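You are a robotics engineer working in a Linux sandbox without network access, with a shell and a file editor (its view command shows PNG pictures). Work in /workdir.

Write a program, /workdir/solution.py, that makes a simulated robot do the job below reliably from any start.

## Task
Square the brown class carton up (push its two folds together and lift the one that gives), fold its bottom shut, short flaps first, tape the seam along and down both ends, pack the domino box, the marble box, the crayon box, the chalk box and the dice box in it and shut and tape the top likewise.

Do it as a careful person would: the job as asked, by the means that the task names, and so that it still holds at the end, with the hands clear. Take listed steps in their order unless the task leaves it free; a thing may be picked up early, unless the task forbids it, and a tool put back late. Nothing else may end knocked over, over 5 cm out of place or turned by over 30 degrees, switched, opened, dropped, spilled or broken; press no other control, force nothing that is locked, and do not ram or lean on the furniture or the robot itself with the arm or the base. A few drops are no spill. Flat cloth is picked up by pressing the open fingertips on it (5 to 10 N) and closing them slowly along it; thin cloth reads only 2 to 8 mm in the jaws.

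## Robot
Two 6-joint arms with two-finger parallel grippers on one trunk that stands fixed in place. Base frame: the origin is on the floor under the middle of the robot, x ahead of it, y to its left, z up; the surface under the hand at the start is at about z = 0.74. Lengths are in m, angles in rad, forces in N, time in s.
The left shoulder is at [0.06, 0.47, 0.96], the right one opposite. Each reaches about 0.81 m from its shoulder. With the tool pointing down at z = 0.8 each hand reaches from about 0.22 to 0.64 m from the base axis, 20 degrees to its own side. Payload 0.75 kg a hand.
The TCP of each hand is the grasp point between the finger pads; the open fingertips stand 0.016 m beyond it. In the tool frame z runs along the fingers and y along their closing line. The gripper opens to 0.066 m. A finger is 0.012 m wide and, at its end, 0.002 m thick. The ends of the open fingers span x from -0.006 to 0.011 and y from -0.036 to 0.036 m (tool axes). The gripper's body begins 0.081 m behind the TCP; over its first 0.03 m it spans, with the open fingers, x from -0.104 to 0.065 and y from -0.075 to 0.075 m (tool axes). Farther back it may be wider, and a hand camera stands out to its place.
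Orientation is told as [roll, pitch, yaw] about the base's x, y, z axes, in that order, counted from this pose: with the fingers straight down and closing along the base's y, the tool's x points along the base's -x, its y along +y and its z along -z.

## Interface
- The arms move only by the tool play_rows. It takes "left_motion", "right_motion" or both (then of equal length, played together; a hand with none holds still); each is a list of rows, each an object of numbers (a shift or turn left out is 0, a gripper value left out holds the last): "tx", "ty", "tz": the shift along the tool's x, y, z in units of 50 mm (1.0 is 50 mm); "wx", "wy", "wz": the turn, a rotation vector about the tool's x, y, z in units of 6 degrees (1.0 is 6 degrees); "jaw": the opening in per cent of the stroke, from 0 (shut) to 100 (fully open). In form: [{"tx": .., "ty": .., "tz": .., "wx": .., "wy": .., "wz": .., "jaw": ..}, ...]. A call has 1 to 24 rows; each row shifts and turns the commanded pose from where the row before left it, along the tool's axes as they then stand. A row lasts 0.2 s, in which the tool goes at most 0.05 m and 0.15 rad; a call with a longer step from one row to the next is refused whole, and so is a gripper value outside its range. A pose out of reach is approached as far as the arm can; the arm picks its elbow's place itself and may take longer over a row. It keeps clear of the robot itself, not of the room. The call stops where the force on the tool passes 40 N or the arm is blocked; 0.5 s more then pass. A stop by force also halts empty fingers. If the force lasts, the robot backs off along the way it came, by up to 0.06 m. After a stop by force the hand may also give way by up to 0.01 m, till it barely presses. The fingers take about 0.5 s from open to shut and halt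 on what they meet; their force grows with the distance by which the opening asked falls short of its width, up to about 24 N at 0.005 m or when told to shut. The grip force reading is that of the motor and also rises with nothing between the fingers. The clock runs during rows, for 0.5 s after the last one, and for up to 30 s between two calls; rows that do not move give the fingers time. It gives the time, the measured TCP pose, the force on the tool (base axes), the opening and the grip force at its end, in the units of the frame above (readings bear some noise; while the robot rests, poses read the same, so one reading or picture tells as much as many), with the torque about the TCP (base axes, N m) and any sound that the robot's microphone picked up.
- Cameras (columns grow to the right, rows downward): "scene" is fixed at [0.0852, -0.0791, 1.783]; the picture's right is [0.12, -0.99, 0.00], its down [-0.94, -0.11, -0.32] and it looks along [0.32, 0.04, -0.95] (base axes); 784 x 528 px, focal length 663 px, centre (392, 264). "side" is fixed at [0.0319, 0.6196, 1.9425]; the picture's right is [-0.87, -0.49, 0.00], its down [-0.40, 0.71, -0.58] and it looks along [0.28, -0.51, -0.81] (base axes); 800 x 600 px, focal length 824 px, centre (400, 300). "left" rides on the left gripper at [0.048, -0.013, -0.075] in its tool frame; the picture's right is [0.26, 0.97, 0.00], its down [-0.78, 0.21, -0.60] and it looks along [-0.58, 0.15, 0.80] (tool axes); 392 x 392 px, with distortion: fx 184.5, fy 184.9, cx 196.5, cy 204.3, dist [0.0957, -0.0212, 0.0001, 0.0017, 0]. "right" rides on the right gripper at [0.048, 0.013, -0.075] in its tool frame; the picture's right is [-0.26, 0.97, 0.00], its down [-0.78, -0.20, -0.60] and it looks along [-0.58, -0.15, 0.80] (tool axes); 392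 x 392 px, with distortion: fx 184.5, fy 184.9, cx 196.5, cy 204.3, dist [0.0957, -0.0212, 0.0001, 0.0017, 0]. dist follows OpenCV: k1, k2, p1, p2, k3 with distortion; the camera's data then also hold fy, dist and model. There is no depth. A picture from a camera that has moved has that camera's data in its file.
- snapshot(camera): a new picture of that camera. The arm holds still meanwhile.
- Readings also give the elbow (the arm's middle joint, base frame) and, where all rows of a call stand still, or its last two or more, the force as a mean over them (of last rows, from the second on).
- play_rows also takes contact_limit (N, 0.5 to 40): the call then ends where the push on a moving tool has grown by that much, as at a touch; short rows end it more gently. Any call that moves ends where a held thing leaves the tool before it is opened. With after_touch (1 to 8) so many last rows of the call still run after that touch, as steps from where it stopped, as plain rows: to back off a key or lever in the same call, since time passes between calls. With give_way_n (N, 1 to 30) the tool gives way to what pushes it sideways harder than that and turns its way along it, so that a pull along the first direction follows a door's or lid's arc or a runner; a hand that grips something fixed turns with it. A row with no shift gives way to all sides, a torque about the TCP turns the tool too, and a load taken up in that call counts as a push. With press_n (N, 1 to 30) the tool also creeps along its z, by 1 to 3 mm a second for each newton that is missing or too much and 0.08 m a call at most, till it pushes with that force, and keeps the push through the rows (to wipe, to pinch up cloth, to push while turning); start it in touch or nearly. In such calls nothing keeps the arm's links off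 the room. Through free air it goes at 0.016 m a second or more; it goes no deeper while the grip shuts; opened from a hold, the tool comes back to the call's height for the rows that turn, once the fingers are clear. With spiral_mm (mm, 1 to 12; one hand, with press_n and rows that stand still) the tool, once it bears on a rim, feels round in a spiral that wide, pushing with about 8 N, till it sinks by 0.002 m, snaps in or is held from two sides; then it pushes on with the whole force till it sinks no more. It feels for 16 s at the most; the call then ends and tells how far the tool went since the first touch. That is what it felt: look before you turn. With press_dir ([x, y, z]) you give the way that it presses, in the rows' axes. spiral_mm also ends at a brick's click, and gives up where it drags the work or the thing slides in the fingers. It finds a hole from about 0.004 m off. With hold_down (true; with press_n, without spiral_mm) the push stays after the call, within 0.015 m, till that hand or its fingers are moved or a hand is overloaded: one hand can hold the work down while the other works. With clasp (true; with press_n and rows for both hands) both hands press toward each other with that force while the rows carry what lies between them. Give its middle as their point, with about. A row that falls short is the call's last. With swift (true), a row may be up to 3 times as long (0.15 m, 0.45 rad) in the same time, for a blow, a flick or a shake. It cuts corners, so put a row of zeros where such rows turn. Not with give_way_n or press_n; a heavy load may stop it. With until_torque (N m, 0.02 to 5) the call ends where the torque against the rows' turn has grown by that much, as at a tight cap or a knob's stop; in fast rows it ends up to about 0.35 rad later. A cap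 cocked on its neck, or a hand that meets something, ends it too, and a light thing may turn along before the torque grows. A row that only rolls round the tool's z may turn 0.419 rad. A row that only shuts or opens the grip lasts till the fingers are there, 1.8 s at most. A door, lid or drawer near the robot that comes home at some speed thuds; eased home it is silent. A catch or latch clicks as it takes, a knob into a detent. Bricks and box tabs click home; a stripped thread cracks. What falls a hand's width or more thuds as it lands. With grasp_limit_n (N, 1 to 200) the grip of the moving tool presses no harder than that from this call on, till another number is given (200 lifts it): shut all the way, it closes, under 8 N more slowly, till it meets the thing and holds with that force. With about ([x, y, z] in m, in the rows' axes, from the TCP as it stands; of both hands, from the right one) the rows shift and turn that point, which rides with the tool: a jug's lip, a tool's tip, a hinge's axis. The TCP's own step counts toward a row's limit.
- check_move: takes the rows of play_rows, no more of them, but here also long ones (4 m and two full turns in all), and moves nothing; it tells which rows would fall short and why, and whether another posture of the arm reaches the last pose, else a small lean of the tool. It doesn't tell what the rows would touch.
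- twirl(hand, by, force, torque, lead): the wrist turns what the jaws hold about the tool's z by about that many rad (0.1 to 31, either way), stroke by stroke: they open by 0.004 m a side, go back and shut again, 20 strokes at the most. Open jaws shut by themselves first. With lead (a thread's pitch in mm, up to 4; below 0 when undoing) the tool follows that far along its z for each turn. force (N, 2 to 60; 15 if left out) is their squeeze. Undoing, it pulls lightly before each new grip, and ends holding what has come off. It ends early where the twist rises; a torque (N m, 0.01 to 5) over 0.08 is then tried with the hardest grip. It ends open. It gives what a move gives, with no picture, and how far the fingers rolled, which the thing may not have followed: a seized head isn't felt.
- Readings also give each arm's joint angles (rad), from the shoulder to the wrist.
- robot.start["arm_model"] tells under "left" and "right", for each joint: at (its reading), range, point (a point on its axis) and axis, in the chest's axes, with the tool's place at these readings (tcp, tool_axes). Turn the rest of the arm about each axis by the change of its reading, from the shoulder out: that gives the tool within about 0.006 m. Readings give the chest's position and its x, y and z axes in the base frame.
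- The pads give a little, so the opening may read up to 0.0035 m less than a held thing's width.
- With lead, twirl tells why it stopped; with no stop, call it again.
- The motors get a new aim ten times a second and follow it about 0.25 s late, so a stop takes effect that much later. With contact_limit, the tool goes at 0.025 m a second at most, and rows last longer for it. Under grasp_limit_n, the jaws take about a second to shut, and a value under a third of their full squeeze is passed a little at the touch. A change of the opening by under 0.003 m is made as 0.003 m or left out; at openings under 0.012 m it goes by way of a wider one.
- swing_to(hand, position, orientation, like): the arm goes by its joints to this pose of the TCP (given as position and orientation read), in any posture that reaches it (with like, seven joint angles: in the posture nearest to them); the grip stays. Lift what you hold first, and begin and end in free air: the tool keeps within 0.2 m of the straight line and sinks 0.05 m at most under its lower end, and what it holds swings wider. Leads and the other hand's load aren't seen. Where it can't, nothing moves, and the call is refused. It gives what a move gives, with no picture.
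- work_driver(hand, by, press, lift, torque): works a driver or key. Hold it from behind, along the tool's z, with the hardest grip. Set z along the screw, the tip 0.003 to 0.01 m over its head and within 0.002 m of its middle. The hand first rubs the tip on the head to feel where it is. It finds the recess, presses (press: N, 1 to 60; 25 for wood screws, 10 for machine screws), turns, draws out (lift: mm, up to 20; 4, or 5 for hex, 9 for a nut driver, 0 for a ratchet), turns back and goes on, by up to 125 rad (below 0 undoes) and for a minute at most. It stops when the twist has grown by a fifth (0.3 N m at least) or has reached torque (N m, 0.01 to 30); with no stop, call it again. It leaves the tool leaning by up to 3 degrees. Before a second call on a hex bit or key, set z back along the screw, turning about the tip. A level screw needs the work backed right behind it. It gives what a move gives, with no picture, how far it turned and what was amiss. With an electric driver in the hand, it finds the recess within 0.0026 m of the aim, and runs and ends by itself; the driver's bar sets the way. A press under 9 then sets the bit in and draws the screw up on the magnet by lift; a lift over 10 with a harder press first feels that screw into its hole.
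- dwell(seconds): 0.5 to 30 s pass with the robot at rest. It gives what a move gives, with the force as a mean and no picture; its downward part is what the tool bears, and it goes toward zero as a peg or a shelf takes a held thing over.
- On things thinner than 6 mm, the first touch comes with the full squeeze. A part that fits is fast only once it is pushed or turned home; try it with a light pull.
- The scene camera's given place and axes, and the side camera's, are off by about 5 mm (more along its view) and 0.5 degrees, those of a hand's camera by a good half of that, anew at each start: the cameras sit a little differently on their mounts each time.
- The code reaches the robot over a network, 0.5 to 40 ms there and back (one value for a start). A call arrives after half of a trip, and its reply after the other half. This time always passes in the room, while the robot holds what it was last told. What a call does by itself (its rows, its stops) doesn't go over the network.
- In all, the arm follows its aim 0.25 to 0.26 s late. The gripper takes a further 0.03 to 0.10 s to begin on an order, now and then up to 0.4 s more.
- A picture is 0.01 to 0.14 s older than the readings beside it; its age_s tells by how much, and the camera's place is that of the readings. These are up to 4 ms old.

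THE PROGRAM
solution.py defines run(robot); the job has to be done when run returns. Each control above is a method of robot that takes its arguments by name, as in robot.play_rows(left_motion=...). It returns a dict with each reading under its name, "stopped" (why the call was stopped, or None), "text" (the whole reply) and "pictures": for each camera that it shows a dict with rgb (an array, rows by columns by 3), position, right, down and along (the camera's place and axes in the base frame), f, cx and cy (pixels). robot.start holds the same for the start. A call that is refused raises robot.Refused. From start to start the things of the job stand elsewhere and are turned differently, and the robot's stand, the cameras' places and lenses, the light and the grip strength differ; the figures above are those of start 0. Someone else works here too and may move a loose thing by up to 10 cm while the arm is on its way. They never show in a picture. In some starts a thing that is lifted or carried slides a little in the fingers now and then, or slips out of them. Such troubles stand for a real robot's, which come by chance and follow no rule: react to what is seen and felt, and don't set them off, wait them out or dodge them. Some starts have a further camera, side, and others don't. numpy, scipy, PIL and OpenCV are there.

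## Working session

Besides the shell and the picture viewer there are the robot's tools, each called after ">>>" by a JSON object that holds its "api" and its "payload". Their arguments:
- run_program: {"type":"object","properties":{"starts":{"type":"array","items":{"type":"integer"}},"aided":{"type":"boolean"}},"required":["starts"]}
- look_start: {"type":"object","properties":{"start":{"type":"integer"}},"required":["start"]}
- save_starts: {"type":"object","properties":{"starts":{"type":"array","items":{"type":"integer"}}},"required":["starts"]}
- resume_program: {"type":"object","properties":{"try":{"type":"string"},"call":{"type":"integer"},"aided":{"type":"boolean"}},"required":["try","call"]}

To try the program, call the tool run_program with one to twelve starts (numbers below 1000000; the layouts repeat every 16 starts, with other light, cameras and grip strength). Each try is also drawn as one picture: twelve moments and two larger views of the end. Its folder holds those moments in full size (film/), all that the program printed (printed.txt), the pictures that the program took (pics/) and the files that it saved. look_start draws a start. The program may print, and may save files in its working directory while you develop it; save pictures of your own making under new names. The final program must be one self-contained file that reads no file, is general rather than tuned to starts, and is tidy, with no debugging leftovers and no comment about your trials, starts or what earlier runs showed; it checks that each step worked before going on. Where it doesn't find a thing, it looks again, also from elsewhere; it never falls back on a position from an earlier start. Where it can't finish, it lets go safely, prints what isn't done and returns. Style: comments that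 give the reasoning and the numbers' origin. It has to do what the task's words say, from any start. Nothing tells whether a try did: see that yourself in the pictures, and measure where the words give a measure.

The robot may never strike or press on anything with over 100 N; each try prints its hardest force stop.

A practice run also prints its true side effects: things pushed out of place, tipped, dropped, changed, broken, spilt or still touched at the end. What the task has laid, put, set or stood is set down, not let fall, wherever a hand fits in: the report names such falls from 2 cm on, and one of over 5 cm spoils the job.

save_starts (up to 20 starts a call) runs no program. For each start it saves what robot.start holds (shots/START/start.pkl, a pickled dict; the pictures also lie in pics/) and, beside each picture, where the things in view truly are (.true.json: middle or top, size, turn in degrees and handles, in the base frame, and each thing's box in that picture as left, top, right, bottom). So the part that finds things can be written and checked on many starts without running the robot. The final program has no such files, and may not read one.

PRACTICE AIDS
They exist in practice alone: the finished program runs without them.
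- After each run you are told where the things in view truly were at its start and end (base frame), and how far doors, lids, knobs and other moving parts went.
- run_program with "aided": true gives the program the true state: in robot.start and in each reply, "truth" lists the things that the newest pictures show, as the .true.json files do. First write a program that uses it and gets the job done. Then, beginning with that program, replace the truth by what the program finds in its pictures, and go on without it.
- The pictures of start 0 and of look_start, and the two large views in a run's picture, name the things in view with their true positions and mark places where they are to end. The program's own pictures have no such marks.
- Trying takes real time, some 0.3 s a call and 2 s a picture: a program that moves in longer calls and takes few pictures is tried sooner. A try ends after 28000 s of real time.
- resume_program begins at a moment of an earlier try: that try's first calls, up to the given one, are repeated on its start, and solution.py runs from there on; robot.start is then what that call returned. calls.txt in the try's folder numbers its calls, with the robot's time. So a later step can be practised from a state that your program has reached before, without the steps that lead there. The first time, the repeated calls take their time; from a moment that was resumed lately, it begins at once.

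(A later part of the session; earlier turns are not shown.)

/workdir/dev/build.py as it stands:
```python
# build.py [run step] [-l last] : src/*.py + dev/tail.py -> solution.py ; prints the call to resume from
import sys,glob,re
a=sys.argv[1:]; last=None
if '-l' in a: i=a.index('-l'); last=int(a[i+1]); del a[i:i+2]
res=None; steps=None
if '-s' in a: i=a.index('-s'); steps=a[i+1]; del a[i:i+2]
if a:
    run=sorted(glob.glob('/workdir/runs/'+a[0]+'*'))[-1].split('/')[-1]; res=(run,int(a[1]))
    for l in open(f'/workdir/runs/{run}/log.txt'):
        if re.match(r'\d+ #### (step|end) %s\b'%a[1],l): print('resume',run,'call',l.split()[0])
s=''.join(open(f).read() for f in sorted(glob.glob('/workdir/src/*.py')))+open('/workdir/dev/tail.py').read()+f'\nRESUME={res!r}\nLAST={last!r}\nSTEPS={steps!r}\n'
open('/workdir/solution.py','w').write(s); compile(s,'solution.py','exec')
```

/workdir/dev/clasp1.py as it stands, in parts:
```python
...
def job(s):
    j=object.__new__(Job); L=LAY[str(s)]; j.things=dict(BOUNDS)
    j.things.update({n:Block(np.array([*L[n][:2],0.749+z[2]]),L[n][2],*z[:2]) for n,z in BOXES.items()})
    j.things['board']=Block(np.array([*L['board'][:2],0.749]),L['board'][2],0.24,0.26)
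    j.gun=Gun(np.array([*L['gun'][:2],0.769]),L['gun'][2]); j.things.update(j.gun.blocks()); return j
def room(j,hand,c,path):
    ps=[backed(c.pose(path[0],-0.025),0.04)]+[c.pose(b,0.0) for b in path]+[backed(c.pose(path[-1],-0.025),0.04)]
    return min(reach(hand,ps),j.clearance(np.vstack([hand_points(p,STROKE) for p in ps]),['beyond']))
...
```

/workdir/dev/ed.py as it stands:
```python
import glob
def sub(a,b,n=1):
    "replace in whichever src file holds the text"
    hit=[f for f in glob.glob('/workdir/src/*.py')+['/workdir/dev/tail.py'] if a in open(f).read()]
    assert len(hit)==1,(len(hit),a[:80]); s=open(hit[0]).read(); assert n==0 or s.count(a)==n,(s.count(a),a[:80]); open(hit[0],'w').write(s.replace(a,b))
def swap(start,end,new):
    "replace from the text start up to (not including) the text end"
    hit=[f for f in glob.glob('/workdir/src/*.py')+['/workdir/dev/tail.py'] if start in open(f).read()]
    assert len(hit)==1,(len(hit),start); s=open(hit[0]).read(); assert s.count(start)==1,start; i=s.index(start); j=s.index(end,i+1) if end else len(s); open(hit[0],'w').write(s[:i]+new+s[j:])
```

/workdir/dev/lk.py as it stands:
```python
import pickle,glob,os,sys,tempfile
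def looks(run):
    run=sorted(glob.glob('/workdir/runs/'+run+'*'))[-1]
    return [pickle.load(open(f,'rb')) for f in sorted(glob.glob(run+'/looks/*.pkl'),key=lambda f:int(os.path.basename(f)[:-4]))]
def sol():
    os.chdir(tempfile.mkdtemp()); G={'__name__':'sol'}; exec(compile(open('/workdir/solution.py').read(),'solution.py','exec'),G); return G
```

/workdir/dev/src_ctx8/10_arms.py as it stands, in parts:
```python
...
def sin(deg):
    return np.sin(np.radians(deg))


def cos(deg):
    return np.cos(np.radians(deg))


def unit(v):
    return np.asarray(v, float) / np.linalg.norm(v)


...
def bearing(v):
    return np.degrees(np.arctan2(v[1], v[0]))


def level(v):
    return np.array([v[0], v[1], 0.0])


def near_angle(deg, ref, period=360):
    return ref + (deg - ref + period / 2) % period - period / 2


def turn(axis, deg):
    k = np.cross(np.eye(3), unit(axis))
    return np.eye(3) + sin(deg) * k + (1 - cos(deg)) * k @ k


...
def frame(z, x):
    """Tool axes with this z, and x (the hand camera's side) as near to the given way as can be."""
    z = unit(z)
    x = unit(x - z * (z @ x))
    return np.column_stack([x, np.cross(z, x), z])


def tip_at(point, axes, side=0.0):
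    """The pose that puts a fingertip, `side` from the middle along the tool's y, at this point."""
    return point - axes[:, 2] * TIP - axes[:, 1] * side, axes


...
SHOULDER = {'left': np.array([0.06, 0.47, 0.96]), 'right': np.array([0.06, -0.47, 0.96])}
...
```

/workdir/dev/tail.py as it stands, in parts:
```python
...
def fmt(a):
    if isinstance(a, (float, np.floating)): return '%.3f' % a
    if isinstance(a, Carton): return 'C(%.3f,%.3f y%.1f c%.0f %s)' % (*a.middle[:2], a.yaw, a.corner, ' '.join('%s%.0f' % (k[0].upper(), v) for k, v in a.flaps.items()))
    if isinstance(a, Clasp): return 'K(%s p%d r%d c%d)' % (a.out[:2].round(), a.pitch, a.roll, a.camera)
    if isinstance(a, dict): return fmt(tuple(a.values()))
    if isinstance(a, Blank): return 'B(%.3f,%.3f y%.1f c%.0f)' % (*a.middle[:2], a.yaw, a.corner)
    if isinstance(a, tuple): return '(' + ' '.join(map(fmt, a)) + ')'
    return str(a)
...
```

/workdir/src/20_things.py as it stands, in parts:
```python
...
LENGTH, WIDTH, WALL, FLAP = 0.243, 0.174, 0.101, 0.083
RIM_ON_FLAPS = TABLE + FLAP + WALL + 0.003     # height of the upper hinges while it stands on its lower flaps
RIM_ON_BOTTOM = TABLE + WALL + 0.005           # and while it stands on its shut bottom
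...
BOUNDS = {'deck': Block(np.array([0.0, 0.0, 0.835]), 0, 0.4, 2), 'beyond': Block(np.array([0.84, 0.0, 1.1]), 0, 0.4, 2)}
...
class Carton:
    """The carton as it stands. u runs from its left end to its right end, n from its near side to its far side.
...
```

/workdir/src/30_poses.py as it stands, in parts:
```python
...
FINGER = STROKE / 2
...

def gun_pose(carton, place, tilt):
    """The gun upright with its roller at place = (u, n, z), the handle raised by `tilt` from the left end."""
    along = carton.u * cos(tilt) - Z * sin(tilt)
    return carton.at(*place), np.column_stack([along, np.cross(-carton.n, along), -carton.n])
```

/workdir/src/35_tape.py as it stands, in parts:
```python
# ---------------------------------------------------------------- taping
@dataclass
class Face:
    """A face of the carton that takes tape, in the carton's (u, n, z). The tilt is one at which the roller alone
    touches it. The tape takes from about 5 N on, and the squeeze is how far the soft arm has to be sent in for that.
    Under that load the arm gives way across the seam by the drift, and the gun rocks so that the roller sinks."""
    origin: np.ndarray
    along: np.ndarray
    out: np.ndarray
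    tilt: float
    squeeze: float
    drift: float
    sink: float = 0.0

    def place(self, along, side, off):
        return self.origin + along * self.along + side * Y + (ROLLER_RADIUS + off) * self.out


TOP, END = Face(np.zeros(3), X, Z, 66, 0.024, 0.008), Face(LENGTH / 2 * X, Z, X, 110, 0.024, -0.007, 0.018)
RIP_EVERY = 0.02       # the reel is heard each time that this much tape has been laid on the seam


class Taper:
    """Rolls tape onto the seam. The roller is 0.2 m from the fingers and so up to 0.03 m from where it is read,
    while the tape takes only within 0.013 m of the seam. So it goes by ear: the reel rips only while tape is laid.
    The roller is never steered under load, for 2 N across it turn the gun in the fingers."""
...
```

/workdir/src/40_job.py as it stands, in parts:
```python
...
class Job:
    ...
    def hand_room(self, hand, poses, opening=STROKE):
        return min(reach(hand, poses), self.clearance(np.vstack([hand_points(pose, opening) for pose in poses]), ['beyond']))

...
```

```bash
cd /workdir; ls runs/090_start12/pics | grep png | tr '\n' ' '; sed -n '/^400 stroke/,/^414/p;/^671 eyes/,/^682/p' runs/090_start12/log.txt | cut -c1-170
```

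```text
283_scene.png 293_scene.png 298_scene.png 311_scene.png 441_scene.png 442_side.png 443_right.png 444_left.png 446_right.png 461_scene.png 466_scene.png 467_side.png 468_right.png 469_left.png 471_right.png 485_scene.png 490_scene.png 491_side.png 492_right.png 493_left.png 495_right.png 510_scene.png 514_scene.png 515_side.png 516_right.png 517_left.png 530_scene.png 534_scene.png 535_side.png 536_right.png 537_left.png 539_right.png 552_scene.png 557_scene.png 558_side.png 559_right.png 560_left.png 562_right.png 693_scene.png 694_side.png 695_right.png 696_left.png 698_right.png 713_scene.png 718_scene.png 719_side.png 720_right.png 721_left.png 743_scene.png 400 stroke -0.003 (K([0. 1.] p60 r-45 c-1) K([-0. -1.] p60 r-25 c1)) C(0.395,-0.205 y-2.3 c90 L90 R90 N90 F90)
402     ~ l t=589.2 at [0.467 0.015 0.944] miss [ 3 -4  9] rot [-1  0  1] bias [0 0 0] F [-2  1  1] w 0.0661 q [ 0.7  0.5  1.4  0.9  0.6 -2.4]
402     ~ r t=589.2 at [ 0.344 -0.328  0.98 ] miss [ 0 -1 -8] rot [0 1 0] bias [0 0 0] F [2 0 1] w 0.0658 q [ 0.1 -0.2  2.2  0.7  1.2  2.1]
403     ~ l t=590.3 at [ 0.479 -0.035  0.913] miss [0 0 3] rot [-1  0  0] bias [ 3 -3  7] F [-3  1  1] w 0.0661 q [ 0.7  0.7  1.2  0.9  0.6 -2.3]
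403     ~ r t=590.3 at [ 0.346 -0.291  0.926] miss [-1  0 -1] rot [0 0 0] bias [ 0 -1 -6] F [1 0 1] w 0.0658 q [ 0.2 -0.   2.3  0.8  0.9  2. ]
404     ~ l t=591.6 at [ 0.488 -0.066  0.887] miss [-2  0  4] rot [0 0 0] bias [ 3 -3  7] F [-2  1  1] w 0.0661 q [ 0.8  0.9  1.   0.9  0.6 -2.3]
404     ~ r t=591.6 at [ 0.348 -0.266  0.896] miss [-2  0 -2] rot [0 0 0] bias [ 0 -1 -6] F [0 0 1] w 0.0658 q [0.3 0.  2.3 0.9 0.8 2. ]
405     ~ l t=592.9 at [ 0.472 -0.085  0.887] miss [-1 -1  4] rot [0 0 0] bias [ 3 -3  7] F [-2  2  1] w 0.0661 q [ 0.8  0.9  1.   0.8  0.6 -2.2]
405     ~ r t=592.9 at [ 0.36  -0.247  0.893] miss [2 0 1] rot [ 0 -1  0] bias [ 0 -1 -6] F [-2 -1  1] w 0.0658 q [0.3 0.1 2.2 0.9 0.8 2. ]
405    squeeze 0.000 0.001 [-3.311  0.297  0.9  ] [-0.687 -1.702  1.1  ]
406     ~ l t=593.8 at [ 0.479 -0.084  0.886] miss [-17 -13   5] rot [-1  1 -1] bias [ 3 -3  7] F [0 5 1] w 0.0658 q [ 0.8  0.9  1.   0.8  0.6 -2.2]
406     ~ r t=593.8 at [ 0.367 -0.237  0.892] miss [4 1 2] rot [ 0 -1  0] bias [ 0 -1 -6] F [-4 -3  0] w 0.0658 q [0.3 0.1 2.2 0.9 0.8 2.1]
406    squeeze 0.015 0.012 [-2.967  4.029  0.9  ] [-1.218 -5.201  0.   ]
407     ~ l t=594.5 at [ 0.482 -0.083  0.885] miss [-23 -17   6] rot [-1  1 -2] bias [ 3 -3  7] F [2 5 1] w 0.0658 q [ 0.8  0.9  1.   0.8  0.6 -2.2]
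407     ~ r t=594.5 at [ 0.37  -0.235  0.891] miss [3 2 3] rot [ 0 -1  0] bias [ 0 -1 -6] F [-5 -5  1] w 0.0658 q [0.3 0.1 2.2 0.9 0.8 2.1]
407    squeeze 0.018 0.016 [-1.765  4.607  1.2  ] [-0.578 -7.122  0.8  ]
408     ~ l t=595.4 at [ 0.47  -0.086  0.874] miss [-22 -16  26] rot [-2  0 -1] bias [ 3 -3  7] F [ 6 -1 -2] w 0.0661 q [ 0.9  0.9  1.1  0.7  0.4 -2. ]
408     ~ r t=595.4 at [ 0.375 -0.246  0.9  ] miss [2 2 2] rot [ 0 -1  1] bias [ 0 -1 -6] F [-4 -4  1] w 0.0658 q [0.3 0.2 2.1 0.9 0.9 2. ]
408    carry 0.014 [ 5.556  1.892 -2.5  ] [-1.123 -5.111  0.7  ]
409     ~ l t=596.6 at [ 0.456 -0.086  0.886] miss [-20 -19  13] rot [-1  0 -1] bias [-1  0 20] F [ 6  0 -2] w 0.0661 q [ 0.9  0.8  1.2  0.6  0.3 -1.8]
409     ~ r t=596.6 at [ 0.379 -0.256  0.901] miss [2 3 1] rot [ 0 -1  0] bias [ 0 -1 -5] F [-4 -4  1] w 0.0658 q [0.3 0.2 2.  0.8 1.  1.9]
409    carry 0.015 [ 5.009  2.279 -1.8  ] [-1.701 -5.098  0.8  ]
410     ~ l t=597.5 at [ 0.442 -0.088  0.891] miss [-17 -21   8] rot [-1  0 -1] bias [-5  1 26] F [ 5  1 -2] w 0.0661 q [ 1.   0.7  1.3  0.2  0.3 -1.4]
410     ~ r t=597.5 at [ 0.384 -0.266  0.901] miss [1 4 1] rot [0 0 0] bias [ 0 -1 -4] F [-4 -5  0] w 0.0658 q [0.2 0.2 2.  0.8 1.1 1.9]
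410    carry 0.015 [ 4.345  2.371 -1.6  ] [-2.043 -5.674  0.4  ]
411     ~ l t=598.4 at [ 0.425 -0.093  0.893] miss [-12 -21   6] rot [-1  0  0] bias [-9  3 29] F [ 4  1 -2] w 0.0661 q [ 1.   0.7  1.3 -0.3  0.2 -0.8]
411     ~ r t=598.4 at [ 0.389 -0.275  0.902] miss [-1  4  0] rot [0 0 0] bias [ 0 -1 -4] F [-4 -5  0] w 0.0658 q [0.2 0.3 1.9 0.7 1.2 1.8]
411    carry 0.014 [ 3.312  1.576 -1.7  ] [-2.336 -5.765  0.3  ]
412     ~ l t=599.5 at [ 0.41  -0.099  0.895] miss [ -9 -21   4] rot [0 0 0] bias [-11   3  28] F [ 2  2 -2] w 0.0661 q [ 1.1  0.7  1.3 -0.7  0.3 -0.3]
412     ~ r t=599.5 at [ 0.394 -0.284  0.902] miss [-1  6  0] rot [0 0 0] bias [-1 -1 -4] F [-3 -5  1] w 0.0658 q [0.2 0.3 1.8 0.7 1.3 1.7]
412    carry 0.014 [ 2.196  2.244 -2.2  ] [-2.056 -5.256  0.8  ]
413     ~ l t=600.5 at [ 0.396 -0.103  0.901] miss [ -8 -23 -10] rot [0 1 0] bias [-12   3  27] F [-1  8  1] w 0.0658 q [ 1.1  0.7  1.3 -0.9  0.4  0. ]
413     ~ r t=600.5 at [ 0.398 -0.292  0.894] miss [0 8 0] rot [0 0 0] bias [-2 -1 -4] F [-2 -7  1] w 0.0658 q [0.2 0.4 1.8 0.6 1.3 1.7]
413    carry 0.015 [-1.028  8.065  1.1  ] [-2.222 -6.896  0.7  ]
414 == carried t=600 C(0.454,-0.192 y-4.9 c90 L90 R90 N90 F90) rim 0.931 l miss [ -8 -23 -10] F [-1  8  1] w 0.0658 r miss [0 8 0] F [-2 -7  1] w 0.0658
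671 eyes carton C(0.372,-0.210 y-15.7 c89 Lnan Rnan N89 Fnan)
673     ~ l t=929.5 at [ 0.426 -0.009  0.911] miss [ 1 -6 10] rot [-2  0  0] bias [0 0 0] F [-3  2  1] w 0.0661 q [ 0.7  0.7  1.2  0.9  1.1 -1.6]
673     ~ r t=929.5 at [ 0.319 -0.402  0.928] miss [-2 -3 -7] rot [-1  0  0] bias [0 0 0] F [0 0 0] w 0.0658 q [-0.4 -0.1  2.5  1.   1.2 -2.3]
674     ~ l t=930.6 at [ 0.414 -0.056  0.88 ] miss [ 1 -2  2] rot [0 0 0] bias [ 1 -4  8] F [-3  2  1] w 0.0661 q [ 0.8  0.9  1.1  0.9  1.  -1.5]
674     ~ r t=930.6 at [ 0.333 -0.36   0.885] miss [-3 -1 -3] rot [0 0 0] bias [-2 -2 -5] F [0 0 1] w 0.0658 q [-0.2  0.   2.5  1.2  1.  -2.4]
675     ~ l t=931.7 at [ 0.407 -0.086  0.854] miss [ 0 -2  3] rot [0 0 0] bias [ 1 -4  8] F [-2  2  1] w 0.0661 q [ 0.8  1.   0.9  0.9  1.  -1.5]
675     ~ r t=931.7 at [ 0.339 -0.33   0.859] miss [-1 -1 -2] rot [0 0 0] bias [-2 -2 -5] F [-1  0  1] w 0.0658 q [-0.   0.1  2.5  1.4  0.9 -2.5]
676     ~ l t=933.0 at [ 0.401 -0.11   0.852] miss [-2 -2  5] rot [0 1 0] bias [ 1 -4  8] F [-3  3  1] w 0.0661 q [ 0.8  1.   0.8  0.9  1.  -1.4]
676     ~ r t=933.0 at [ 0.344 -0.306  0.857] miss [ 1 -1  0] rot [0 0 0] bias [-2 -2 -5] F [-2 -1  0] w 0.0658 q [ 0.1  0.1  2.5  1.5  0.8 -2.5]
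676    squeeze 0.000 0.001 [-4.112  2.064  1.3  ] [-1.64  -1.188  0.2  ]
677     ~ l t=934.0 at [ 0.413 -0.115  0.85 ] miss [-18 -12   7] rot [ 0  1 -1] bias [ 1 -4  8] F [-2  8  1] w 0.0658 q [ 0.8  1.1  0.7  0.9  1.  -1.4]
677     ~ r t=934.0 at [ 0.349 -0.298  0.855] miss [0 6 1] rot [0 0 0] bias [-2 -2 -5] F [-3 -5  0] w 0.0658 q [ 0.1  0.2  2.5  1.5  0.8 -2.5]
677    squeeze 0.015 0.011 [-4.461  7.367  0.8  ] [-1.646 -5.968  0.2  ]
678     ~ l t=934.7 at [ 0.421 -0.114  0.849] miss [-27 -18   8] rot [-1  2 -2] bias [ 1 -4  8] F [-2 11  0] w 0.0658 q [ 0.8  1.1  0.7  0.8  1.  -1.3]
678     ~ r t=934.7 at [ 0.351 -0.296  0.855] miss [0 8 2] rot [0 0 1] bias [-2 -2 -5] F [-4 -7  1] w 0.0658 q [ 0.1  0.2  2.5  1.5  0.8 -2.5]
678    squeeze 0.020 0.016 [-4.876  9.951  0.   ] [-2.232 -8.315  0.9  ]
679     ~ l t=935.8 at [ 0.421 -0.113  0.864] miss [-27 -19  33] rot [-2  0 -2] bias [ 1 -4  8] F [4 5 0] w 0.0658 q [ 0.8  1.1  0.6  0.8  1.  -1.3]
679     ~ r t=935.8 at [ 0.35  -0.295  0.888] miss [0 7 9] rot [ 1 -1  1] bias [-2 -2 -5] F [-2 -6 -2] w 0.0658 q [ 0.1  0.   2.5  1.3  0.8 -2.2]
679    carry 0.016 [ 2.07   5.568 -0.2  ] [ 0.126 -5.989 -2.2  ]
680     ~ l t=938.3 at [ 0.391 -0.     0.962] miss [ 9  1 -2] rot [ 0 -1  1] bias [-9 -2 24] F [ 3 -2 -1] w 0.0661 q [ 0.8  0.4  1.5  1.   0.8 -1.4]
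680     ~ r t=938.3 at [ 0.403 -0.169  0.965] miss [-3  8 -5] rot [0 1 1] bias [-2 -2 -1] F [-2 -3  1] w 0.0658 q [ 0.4  0.2  1.9  1.1  0.9 -1.8]
680    carry 0.003 [ 2.7 -2.  -0.7] [-1.8 -2.8  1.2]
681     ~ l t=940.0 at [0.387 0.003 0.973] miss [  6  -2 -13] rot [1 1 0] bias [-4 -2 23] F [-3  1  0] w 0.0661 q [ 0.7  0.5  1.4  1.1  1.  -1.2]
681     ~ r t=940.0 at [ 0.401 -0.172  0.966] miss [-8 10 -6] rot [0 1 0] bias [-4 -2 -4] F [ 1 -5  4] w 0.0661 q [ 0.4  0.3  1.8  1.1  1.2 -1.6]
681    carry 0.006 [-2.913  1.4   -1.06 ] [-0.77 -4.7   3.87]
682     ~ l t=941.8 at [0.384 0.003 0.974] miss [  2   0 -11] rot [1 1 0] bias [-1 -2 17] F [0 0 1] w 0.0661 q [ 0.6  0.6  1.4  1.3  1.2 -1.1]
```

```bash
cd /workdir; python3 - <<'E'
import cv2,glob
fs=['runs/090_start12/pics/%s.png'%n for n in ('467_side','535_side','719_side')]
ims=[cv2.resize(cv2.imread(f),(560,420)) for f in fs]
cv2.imwrite('v/m.png',cv2.hconcat(ims))
E
ls runs/090_start12/film
```

```text
00_239s.png
01_309s.png
02_362s.png
03_416s.png
04_484s.png
05_566s.png
06_611s.png
07_667s.png
08_700s.png
09_812s.png
10_911s.png
11_961s.png
```

View /workdir/v/m.png

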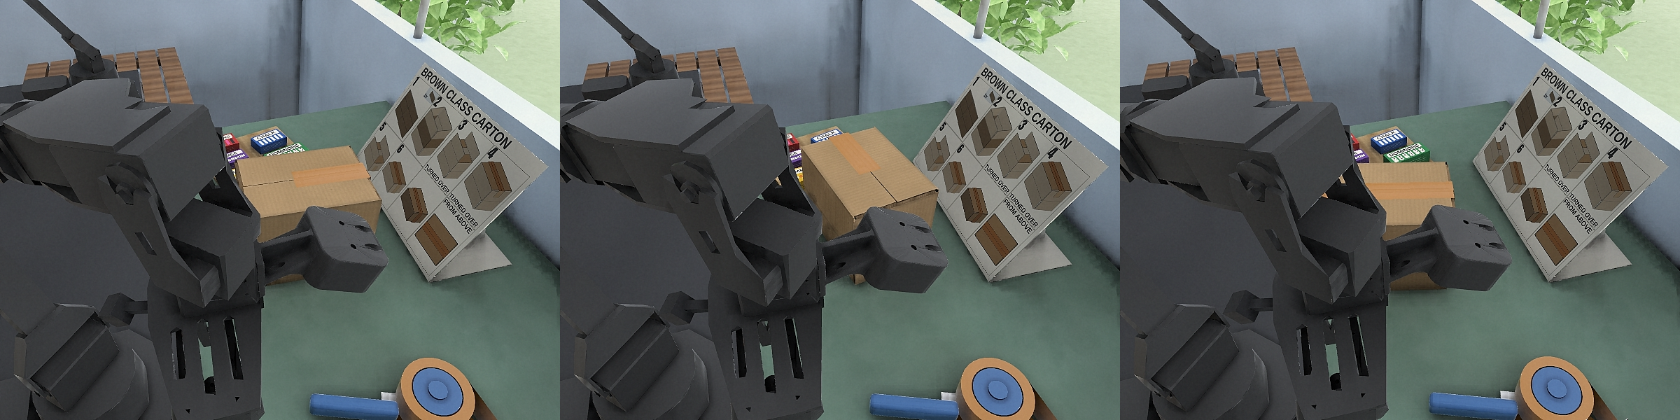

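```bash
cd /workdir; python3 - <<'E'
import cv2,glob,json
fs=['runs/090_start12/pics/%s.png'%n for n in ('461_scene','510_scene','530_scene','713_scene')]
ims=[]
for f in fs:
    a=cv2.imread(f); ims.append(cv2.resize(a[60:420,330:690],(450,450),interpolation=cv2.INTER_CUBIC))
cv2.imwrite('v/m.png',cv2.hconcat(ims))
E
```

```text
(no output)
```

View /workdir/v/m.png

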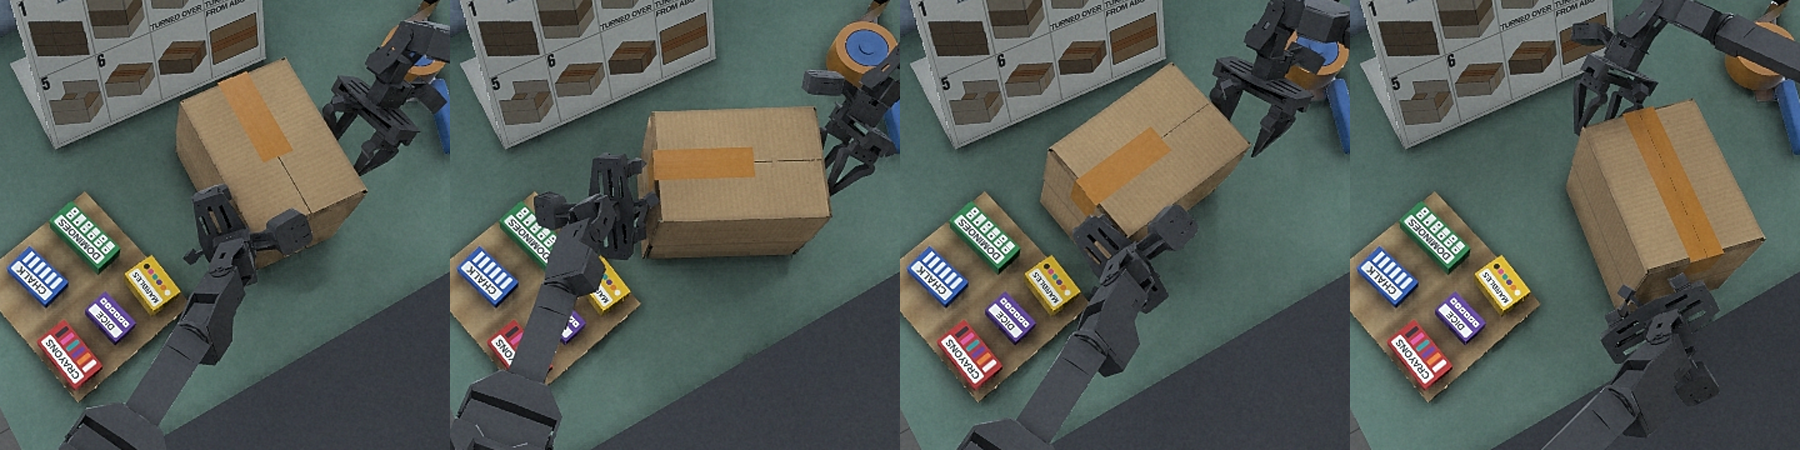

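```bash
cd /workdir; python3 - <<'E'
import sys; sys.path.insert(0,'dev')
from ed import *
swap('''@dataclass
class Clasp:''','def gun_pose(carton, place, tilt):','''@dataclass
class Clasp:
    """Open fingers round an upright edge of the carton, which centres itself between them; flat walls would slip.
    In the carton's own axes, `edge` is the place held, and the hand's body stands up from the level by `pitch`,
    to a side that is `roll` from the top. `camera` is 1 with the camera on that side, or else -1."""
    edge: np.ndarray
    pitch: float
    roll: float
    camera: int

    @property
    def out(self):
        return unit(level(self.edge))

    def pose(self, box, squeeze):
        """As the carton rolls over, the pitch goes through zero, so the hand's body stays the upper part."""
        out = unit(np.sign(level(self.edge)))
        side, pitch = turn(out, self.roll) @ Z, self.pitch * box[1][2, 2]
        axes = frame(-out * cos(pitch) - side * sin(pitch), self.camera * side)
        point, axes = tip_at(self.edge - out * (FINGER * cos(self.roll) - 0.005) - self.out * squeeze, axes)
        return box[0] + box[1] @ point, box[1] @ axes


''')
E
python3 dev/build.py; cat > dev/clasp2.py <<'E'
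from clasp1 import *
j=job(12); j.things=dict(BOUNDS)
E=np.array([LENGTH/2,WIDTH/2,0]); off=bearing(E)
for rim in (RIM_ON_FLAPS,RIM_ON_BOTTOM):
  for x,y in ((0.385,-0.175),):
    for h,k in (('left',1),('right',-1)):
      for p in (45,55,65,75):
        line=[]
        for ro in (-20,0,20):
         for ca in (1,-1):
          ok=[b for b in range(20,230,5) if j.hand_room(h,[Clasp(E*k+0.012*Z,p,ro,ca).pose(Carton(np.array([x,y,0]),b-off,rim).pose(),0)])>0.012]
          line.append((ro,ca,min(ok),max(ok)) if ok else (ro,None))
        print('%.2f'%rim,h,p,line)
E
cd dev; python3 clasp2.py; cat > clasp3.py <<'E'
from clasp1 import *
def over_path(start,goal,via,out,sense):
    p0,A0=start.pose(); p1,A1=goal.pose(); pv,Av=via.pose(); F=turn(out,180)
    path=[(p0,A0),(p0+0.04*Z,A0)]
    path+=[(pv,Av@turn(out,sense*a)) for a in range(0,181,20)]
    return path+[(p1+0.06*Z,A1@F),(p1,A1@F)]
j=job(12)
for E in (np.array([-LENGTH/2,WIDTH/2,0]),):
  off=bearing(E)
  for x,y in ((0.385,-0.165),(0.40,-0.19)):
   for bv in (90,105):
    for beta in (90,105,120,135):
      s=Carton(np.array([x,y,0]),beta-off,RIM_ON_FLAPS); g=replace(s,rim=RIM_ON_BOTTOM); v=Carton(np.array([0.39,-0.08,0]),bv-off,1.04)
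      res=[]
      for sense in (1,-1):
        path=over_path(s,g,v,unit(E),sense)
        res.append(tuple(max((room(j,h,Clasp(E*k-0.025*Z,35,ro,1),path),ro) for ro in (0,15,-15)) for h,k in (('left',1),('right',-1))))
      print(x,y,bv,beta,fmt(tuple(res)))
E
python3 clasp3.py
```

```text
0.93 left 45 [(-20, 1, 55, 150), (-20, -1, 55, 150), (0, 1, 65, 160), (0, -1, 65, 160), (20, 1, 75, 170), (20, -1, 75, 170)]
0.93 left 55 [(-20, 1, 55, 145), (-20, -1, 55, 145), (0, 1, 70, 155), (0, -1, 70, 155), (20, 1, 80, 170), (20, -1, 80, 170)]
0.93 left 65 [(-20, 1, 55, 135), (-20, -1, 55, 135), (0, 1, 75, 150), (0, -1, 75, 150), (20, 1, 90, 170), (20, -1, 90, 170)]
0.93 left 75 [(-20, 1, 60, 125), (-20, -1, 60, 125), (0, 1, 90, 140), (0, -1, 90, 140), (20, 1, 100, 170), (20, -1, 100, 170)]
0.93 right 45 [(-20, 1, 35, 130), (-20, -1, 35, 130), (0, 1, 20, 145), (0, -1, 20, 145), (20, 1, 20, 150), (20, -1, 20, 150)]
0.93 right 55 [(-20, 1, 30, 135), (-20, -1, 30, 135), (0, 1, 20, 150), (0, -1, 20, 150), (20, 1, 20, 160), (20, -1, 20, 160)]
0.93 right 65 [(-20, 1, 25, 140), (-20, -1, 20, 140), (0, 1, 20, 160), (0, -1, 20, 160), (20, 1, 20, 170), (20, -1, 20, 170)]
0.93 right 75 [(-20, 1, 25, 145), (-20, -1, 20, 145), (0, 1, 20, 170), (0, -1, 20, 170), (20, 1, 20, 185), (20, -1, 20, 185)]
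0.85 left 45 [(-20, 1, 55, 115), (-20, -1, 55, 115), (0, 1, 65, 90), (0, -1, 65, 130), (20, 1, 75, 110), (20, -1, 75, 110)]
0.85 left 55 [(-20, 1, 55, 115), (-20, -1, 55, 115), (0, 1, 65, 120), (0, -1, 65, 135), (20, 1, 80, 115), (20, -1, 80, 115)]
0.85 left 65 [(-20, 1, 55, 135), (-20, -1, 55, 135), (0, 1, 70, 155), (0, -1, 70, 155), (20, 1, 85, 170), (20, -1, 85, 170)]
0.85 left 75 [(-20, 1, 55, 130), (-20, -1, 55, 130), (0, 1, 80, 150), (0, -1, 80, 150), (20, 1, 95, 175), (20, -1, 95, 175)]
0.85 right 45 [(-20, 1, 55, 135), (-20, -1, 45, 135), (0, 1, 55, 145), (0, -1, 45, 145), (20, 1, 65, 155), (20, -1, 65, 155)]
0.85 right 55 [(-20, 1, 50, 135), (-20, -1, 30, 135), (0, 1, 55, 150), (0, -1, 50, 150), (20, 1, 65, 160), (20, -1, 65, 160)]
0.85 right 65 [(-20, 1, 30, 145), (-20, -1, 30, 145), (0, 1, 55, 165), (0, -1, 55, 165), (20, 1, 85, 175), (20, -1, 85, 175)]
0.85 right 75 [(-20, 1, 20, 155), (-20, -1, 20, 155), (0, 1, 20, 180), (0, -1, 20, 180), (20, 1, 45, 190), (20, -1, 45, 175)]
0.385 -0.165 90 90 (((-0.331 -15) (-0.221 15)) ((0.033 0) (0.074 0)))
0.385 -0.165 90 105 (((-0.370 0) (-0.221 15)) ((0.017 15) (0.059 0)))
0.385 -0.165 90 120 (((-0.020 -15) (-0.221 15)) ((-0.019 15) (0.066 0)))
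0.385 -0.165 90 135 (((-0.003 -15) (-0.221 15)) ((-0.262 15) (0.025 15)))
0.385 -0.165 105 90 (((-0.236 -15) (-0.208 15)) ((0.022 15) (0.054 0)))
0.385 -0.165 105 105 (((-0.236 -15) (-0.208 15)) ((0.017 15) (0.055 15)))
0.385 -0.165 105 120 (((-0.020 -15) (-0.208 15)) ((-0.019 15) (0.062 15)))
0.385 -0.165 105 135 (((-0.017 -15) (-0.208 15)) ((-0.225 15) (0.025 15)))
0.4 -0.19 90 90 (((-0.331 -15) (-0.221 15)) ((0.033 0) (0.060 0)))
0.4 -0.19 90 105 (((-0.370 0) (-0.221 15)) ((0.014 15) (0.053 15)))
0.4 -0.19 90 120 (((-0.029 -15) (-0.221 15)) ((-0.027 0) (0.055 0)))
0.4 -0.19 90 135 (((-0.000 -15) (-0.221 15)) ((-0.262 15) (0.012 15)))
0.4 -0.19 105 90 (((-0.310 15) (-0.208 15)) ((0.022 15) (0.054 0)))
0.4 -0.19 105 105 (((-0.236 -15) (-0.208 15)) ((0.014 15) (0.053 15)))
0.4 -0.19 105 120 (((-0.029 -15) (-0.208 15)) ((-0.027 0) (0.054 0)))
0.4 -0.19 105 135 (((-0.017 -15) (-0.208 15)) ((-0.225 15) (0.012 15)))
```

```bash
cd /workdir; python3 - <<'E'
import sys; sys.path.insert(0,'dev')
from ed import *
swap('''@dataclass
class Clasp:''','def gun_pose(carton, place, tilt):','''@dataclass
class Clasp:
    """Open fingers round an upright edge of the carton, which centres itself between them; on a flat wall they would
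    slip. `edge` is the place held, in the carton's own axes. The hand's body stands up from the level by `pitch`, with
    the camera above (1) or below (-1), and turns toward its own shoulder by up to `give`."""
    hand: str
    edge: np.ndarray
    pitch: float
    camera: int
    give: float = 0.0

    @property
    def out(self):
        return unit(level(self.edge))

    def pose(self, box, squeeze):
        middle, axes = box
        split = unit(np.sign(level(self.edge)))
        skew = np.clip(0.4 * near_angle(bearing(SHOULDER[self.hand] - middle - axes @ self.edge) - bearing(axes @ split), 0), -self.give, self.give)
        out = turn(Z, skew) @ split
        # As the carton rolls over, the pitch goes through zero, so that the hand's body is the upper part again.
        side, pitch = turn(out, -skew) @ Z, self.pitch * axes[2, 2]
        # The fingertips span a right angle, so their middle is half the opening from the edge (less their own width).
        tips = self.edge - turn(Z, -skew) @ split * (FINGER - 0.006) - self.out * squeeze
        point, tool = tip_at(tips, frame(-out * cos(pitch) - side * sin(pitch), self.camera * side))
        return middle + axes @ point, axes @ tool


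''')
E
python3 dev/build.py; cat > dev/clasp2.py <<'E'
from clasp1 import *
j=job(12); j.things=dict(BOUNDS)
for E in (np.array([LENGTH/2,WIDTH/2,0]),np.array([LENGTH/2,-WIDTH/2,0])):
 off=bearing(E)
 for rim in (RIM_ON_FLAPS,RIM_ON_BOTTOM):
  for x,y in ((0.385,-0.175),):
    for h,k in (('left',1),('right',-1)):
        line=[]
        for p in (55,65,75):
         for ca in (1,-1):
          ok=[b for b in range(0,250,5) if j.hand_room(h,[Clasp(h,E*k+0.012*Z,p,ca,20).pose(Carton(np.array([x,y,0]),b-off,rim).pose(),0)])>0.012]
          line.append((p,ca,min(ok),max(ok),(max(ok)-min(ok))//5+1-len(ok)) if ok else (p,None))
        print('%.2f'%rim,h,line)
E
cd dev; python3 clasp2.py
```

```text
0.93 left [(55, 1, 45, 185, 4), (55, -1, 45, 185, 0), (65, 1, 50, 185, 6), (65, -1, 50, 185, 0), (75, 1, 60, 180, 7), (75, -1, 60, 180, 0)]
0.93 right [(55, 1, 85, 175, 0), (55, -1, 85, 175, 0), (65, 1, 75, 245, 11), (65, -1, 0, 245, 11), (75, 1, 75, 245, 6), (75, -1, 0, 245, 6)]
0.85 left [(55, 1, 40, 125, 5), (55, -1, 40, 125, 0), (65, 1, 45, 185, 7), (65, -1, 45, 185, 0), (75, 1, 50, 185, 7), (75, -1, 50, 185, 0)]
0.85 right [(55, 1, 75, 175, 0), (55, -1, 75, 175, 2), (65, 1, 100, 245, 10), (65, -1, 100, 245, 10), (75, 1, 0, 245, 14), (75, -1, 0, 245, 9)]
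0.93 left [(55, 1, 50, 190, 4), (55, -1, 50, 190, 0), (65, 1, 50, 185, 6), (65, -1, 50, 185, 0), (75, 1, 55, 175, 7), (75, -1, 55, 175, 0)]
0.93 right [(55, 1, 0, 185, 19), (55, -1, 0, 185, 19), (65, 1, 0, 200, 15), (65, -1, 0, 200, 0), (75, 1, 0, 215, 15), (75, -1, 0, 215, 0)]
0.85 left [(55, 1, 50, 110, 6), (55, -1, 50, 165, 6), (65, 1, 50, 190, 7), (65, -1, 50, 190, 0), (75, 1, 50, 180, 8), (75, -1, 50, 180, 0)]
0.85 right [(55, 1, 100, 190, 0), (55, -1, 105, 190, 0), (65, 1, 115, 200, 0), (65, -1, 115, 200, 0), (75, 1, 15, 245, 13), (75, -1, 15, 245, 8)]
```

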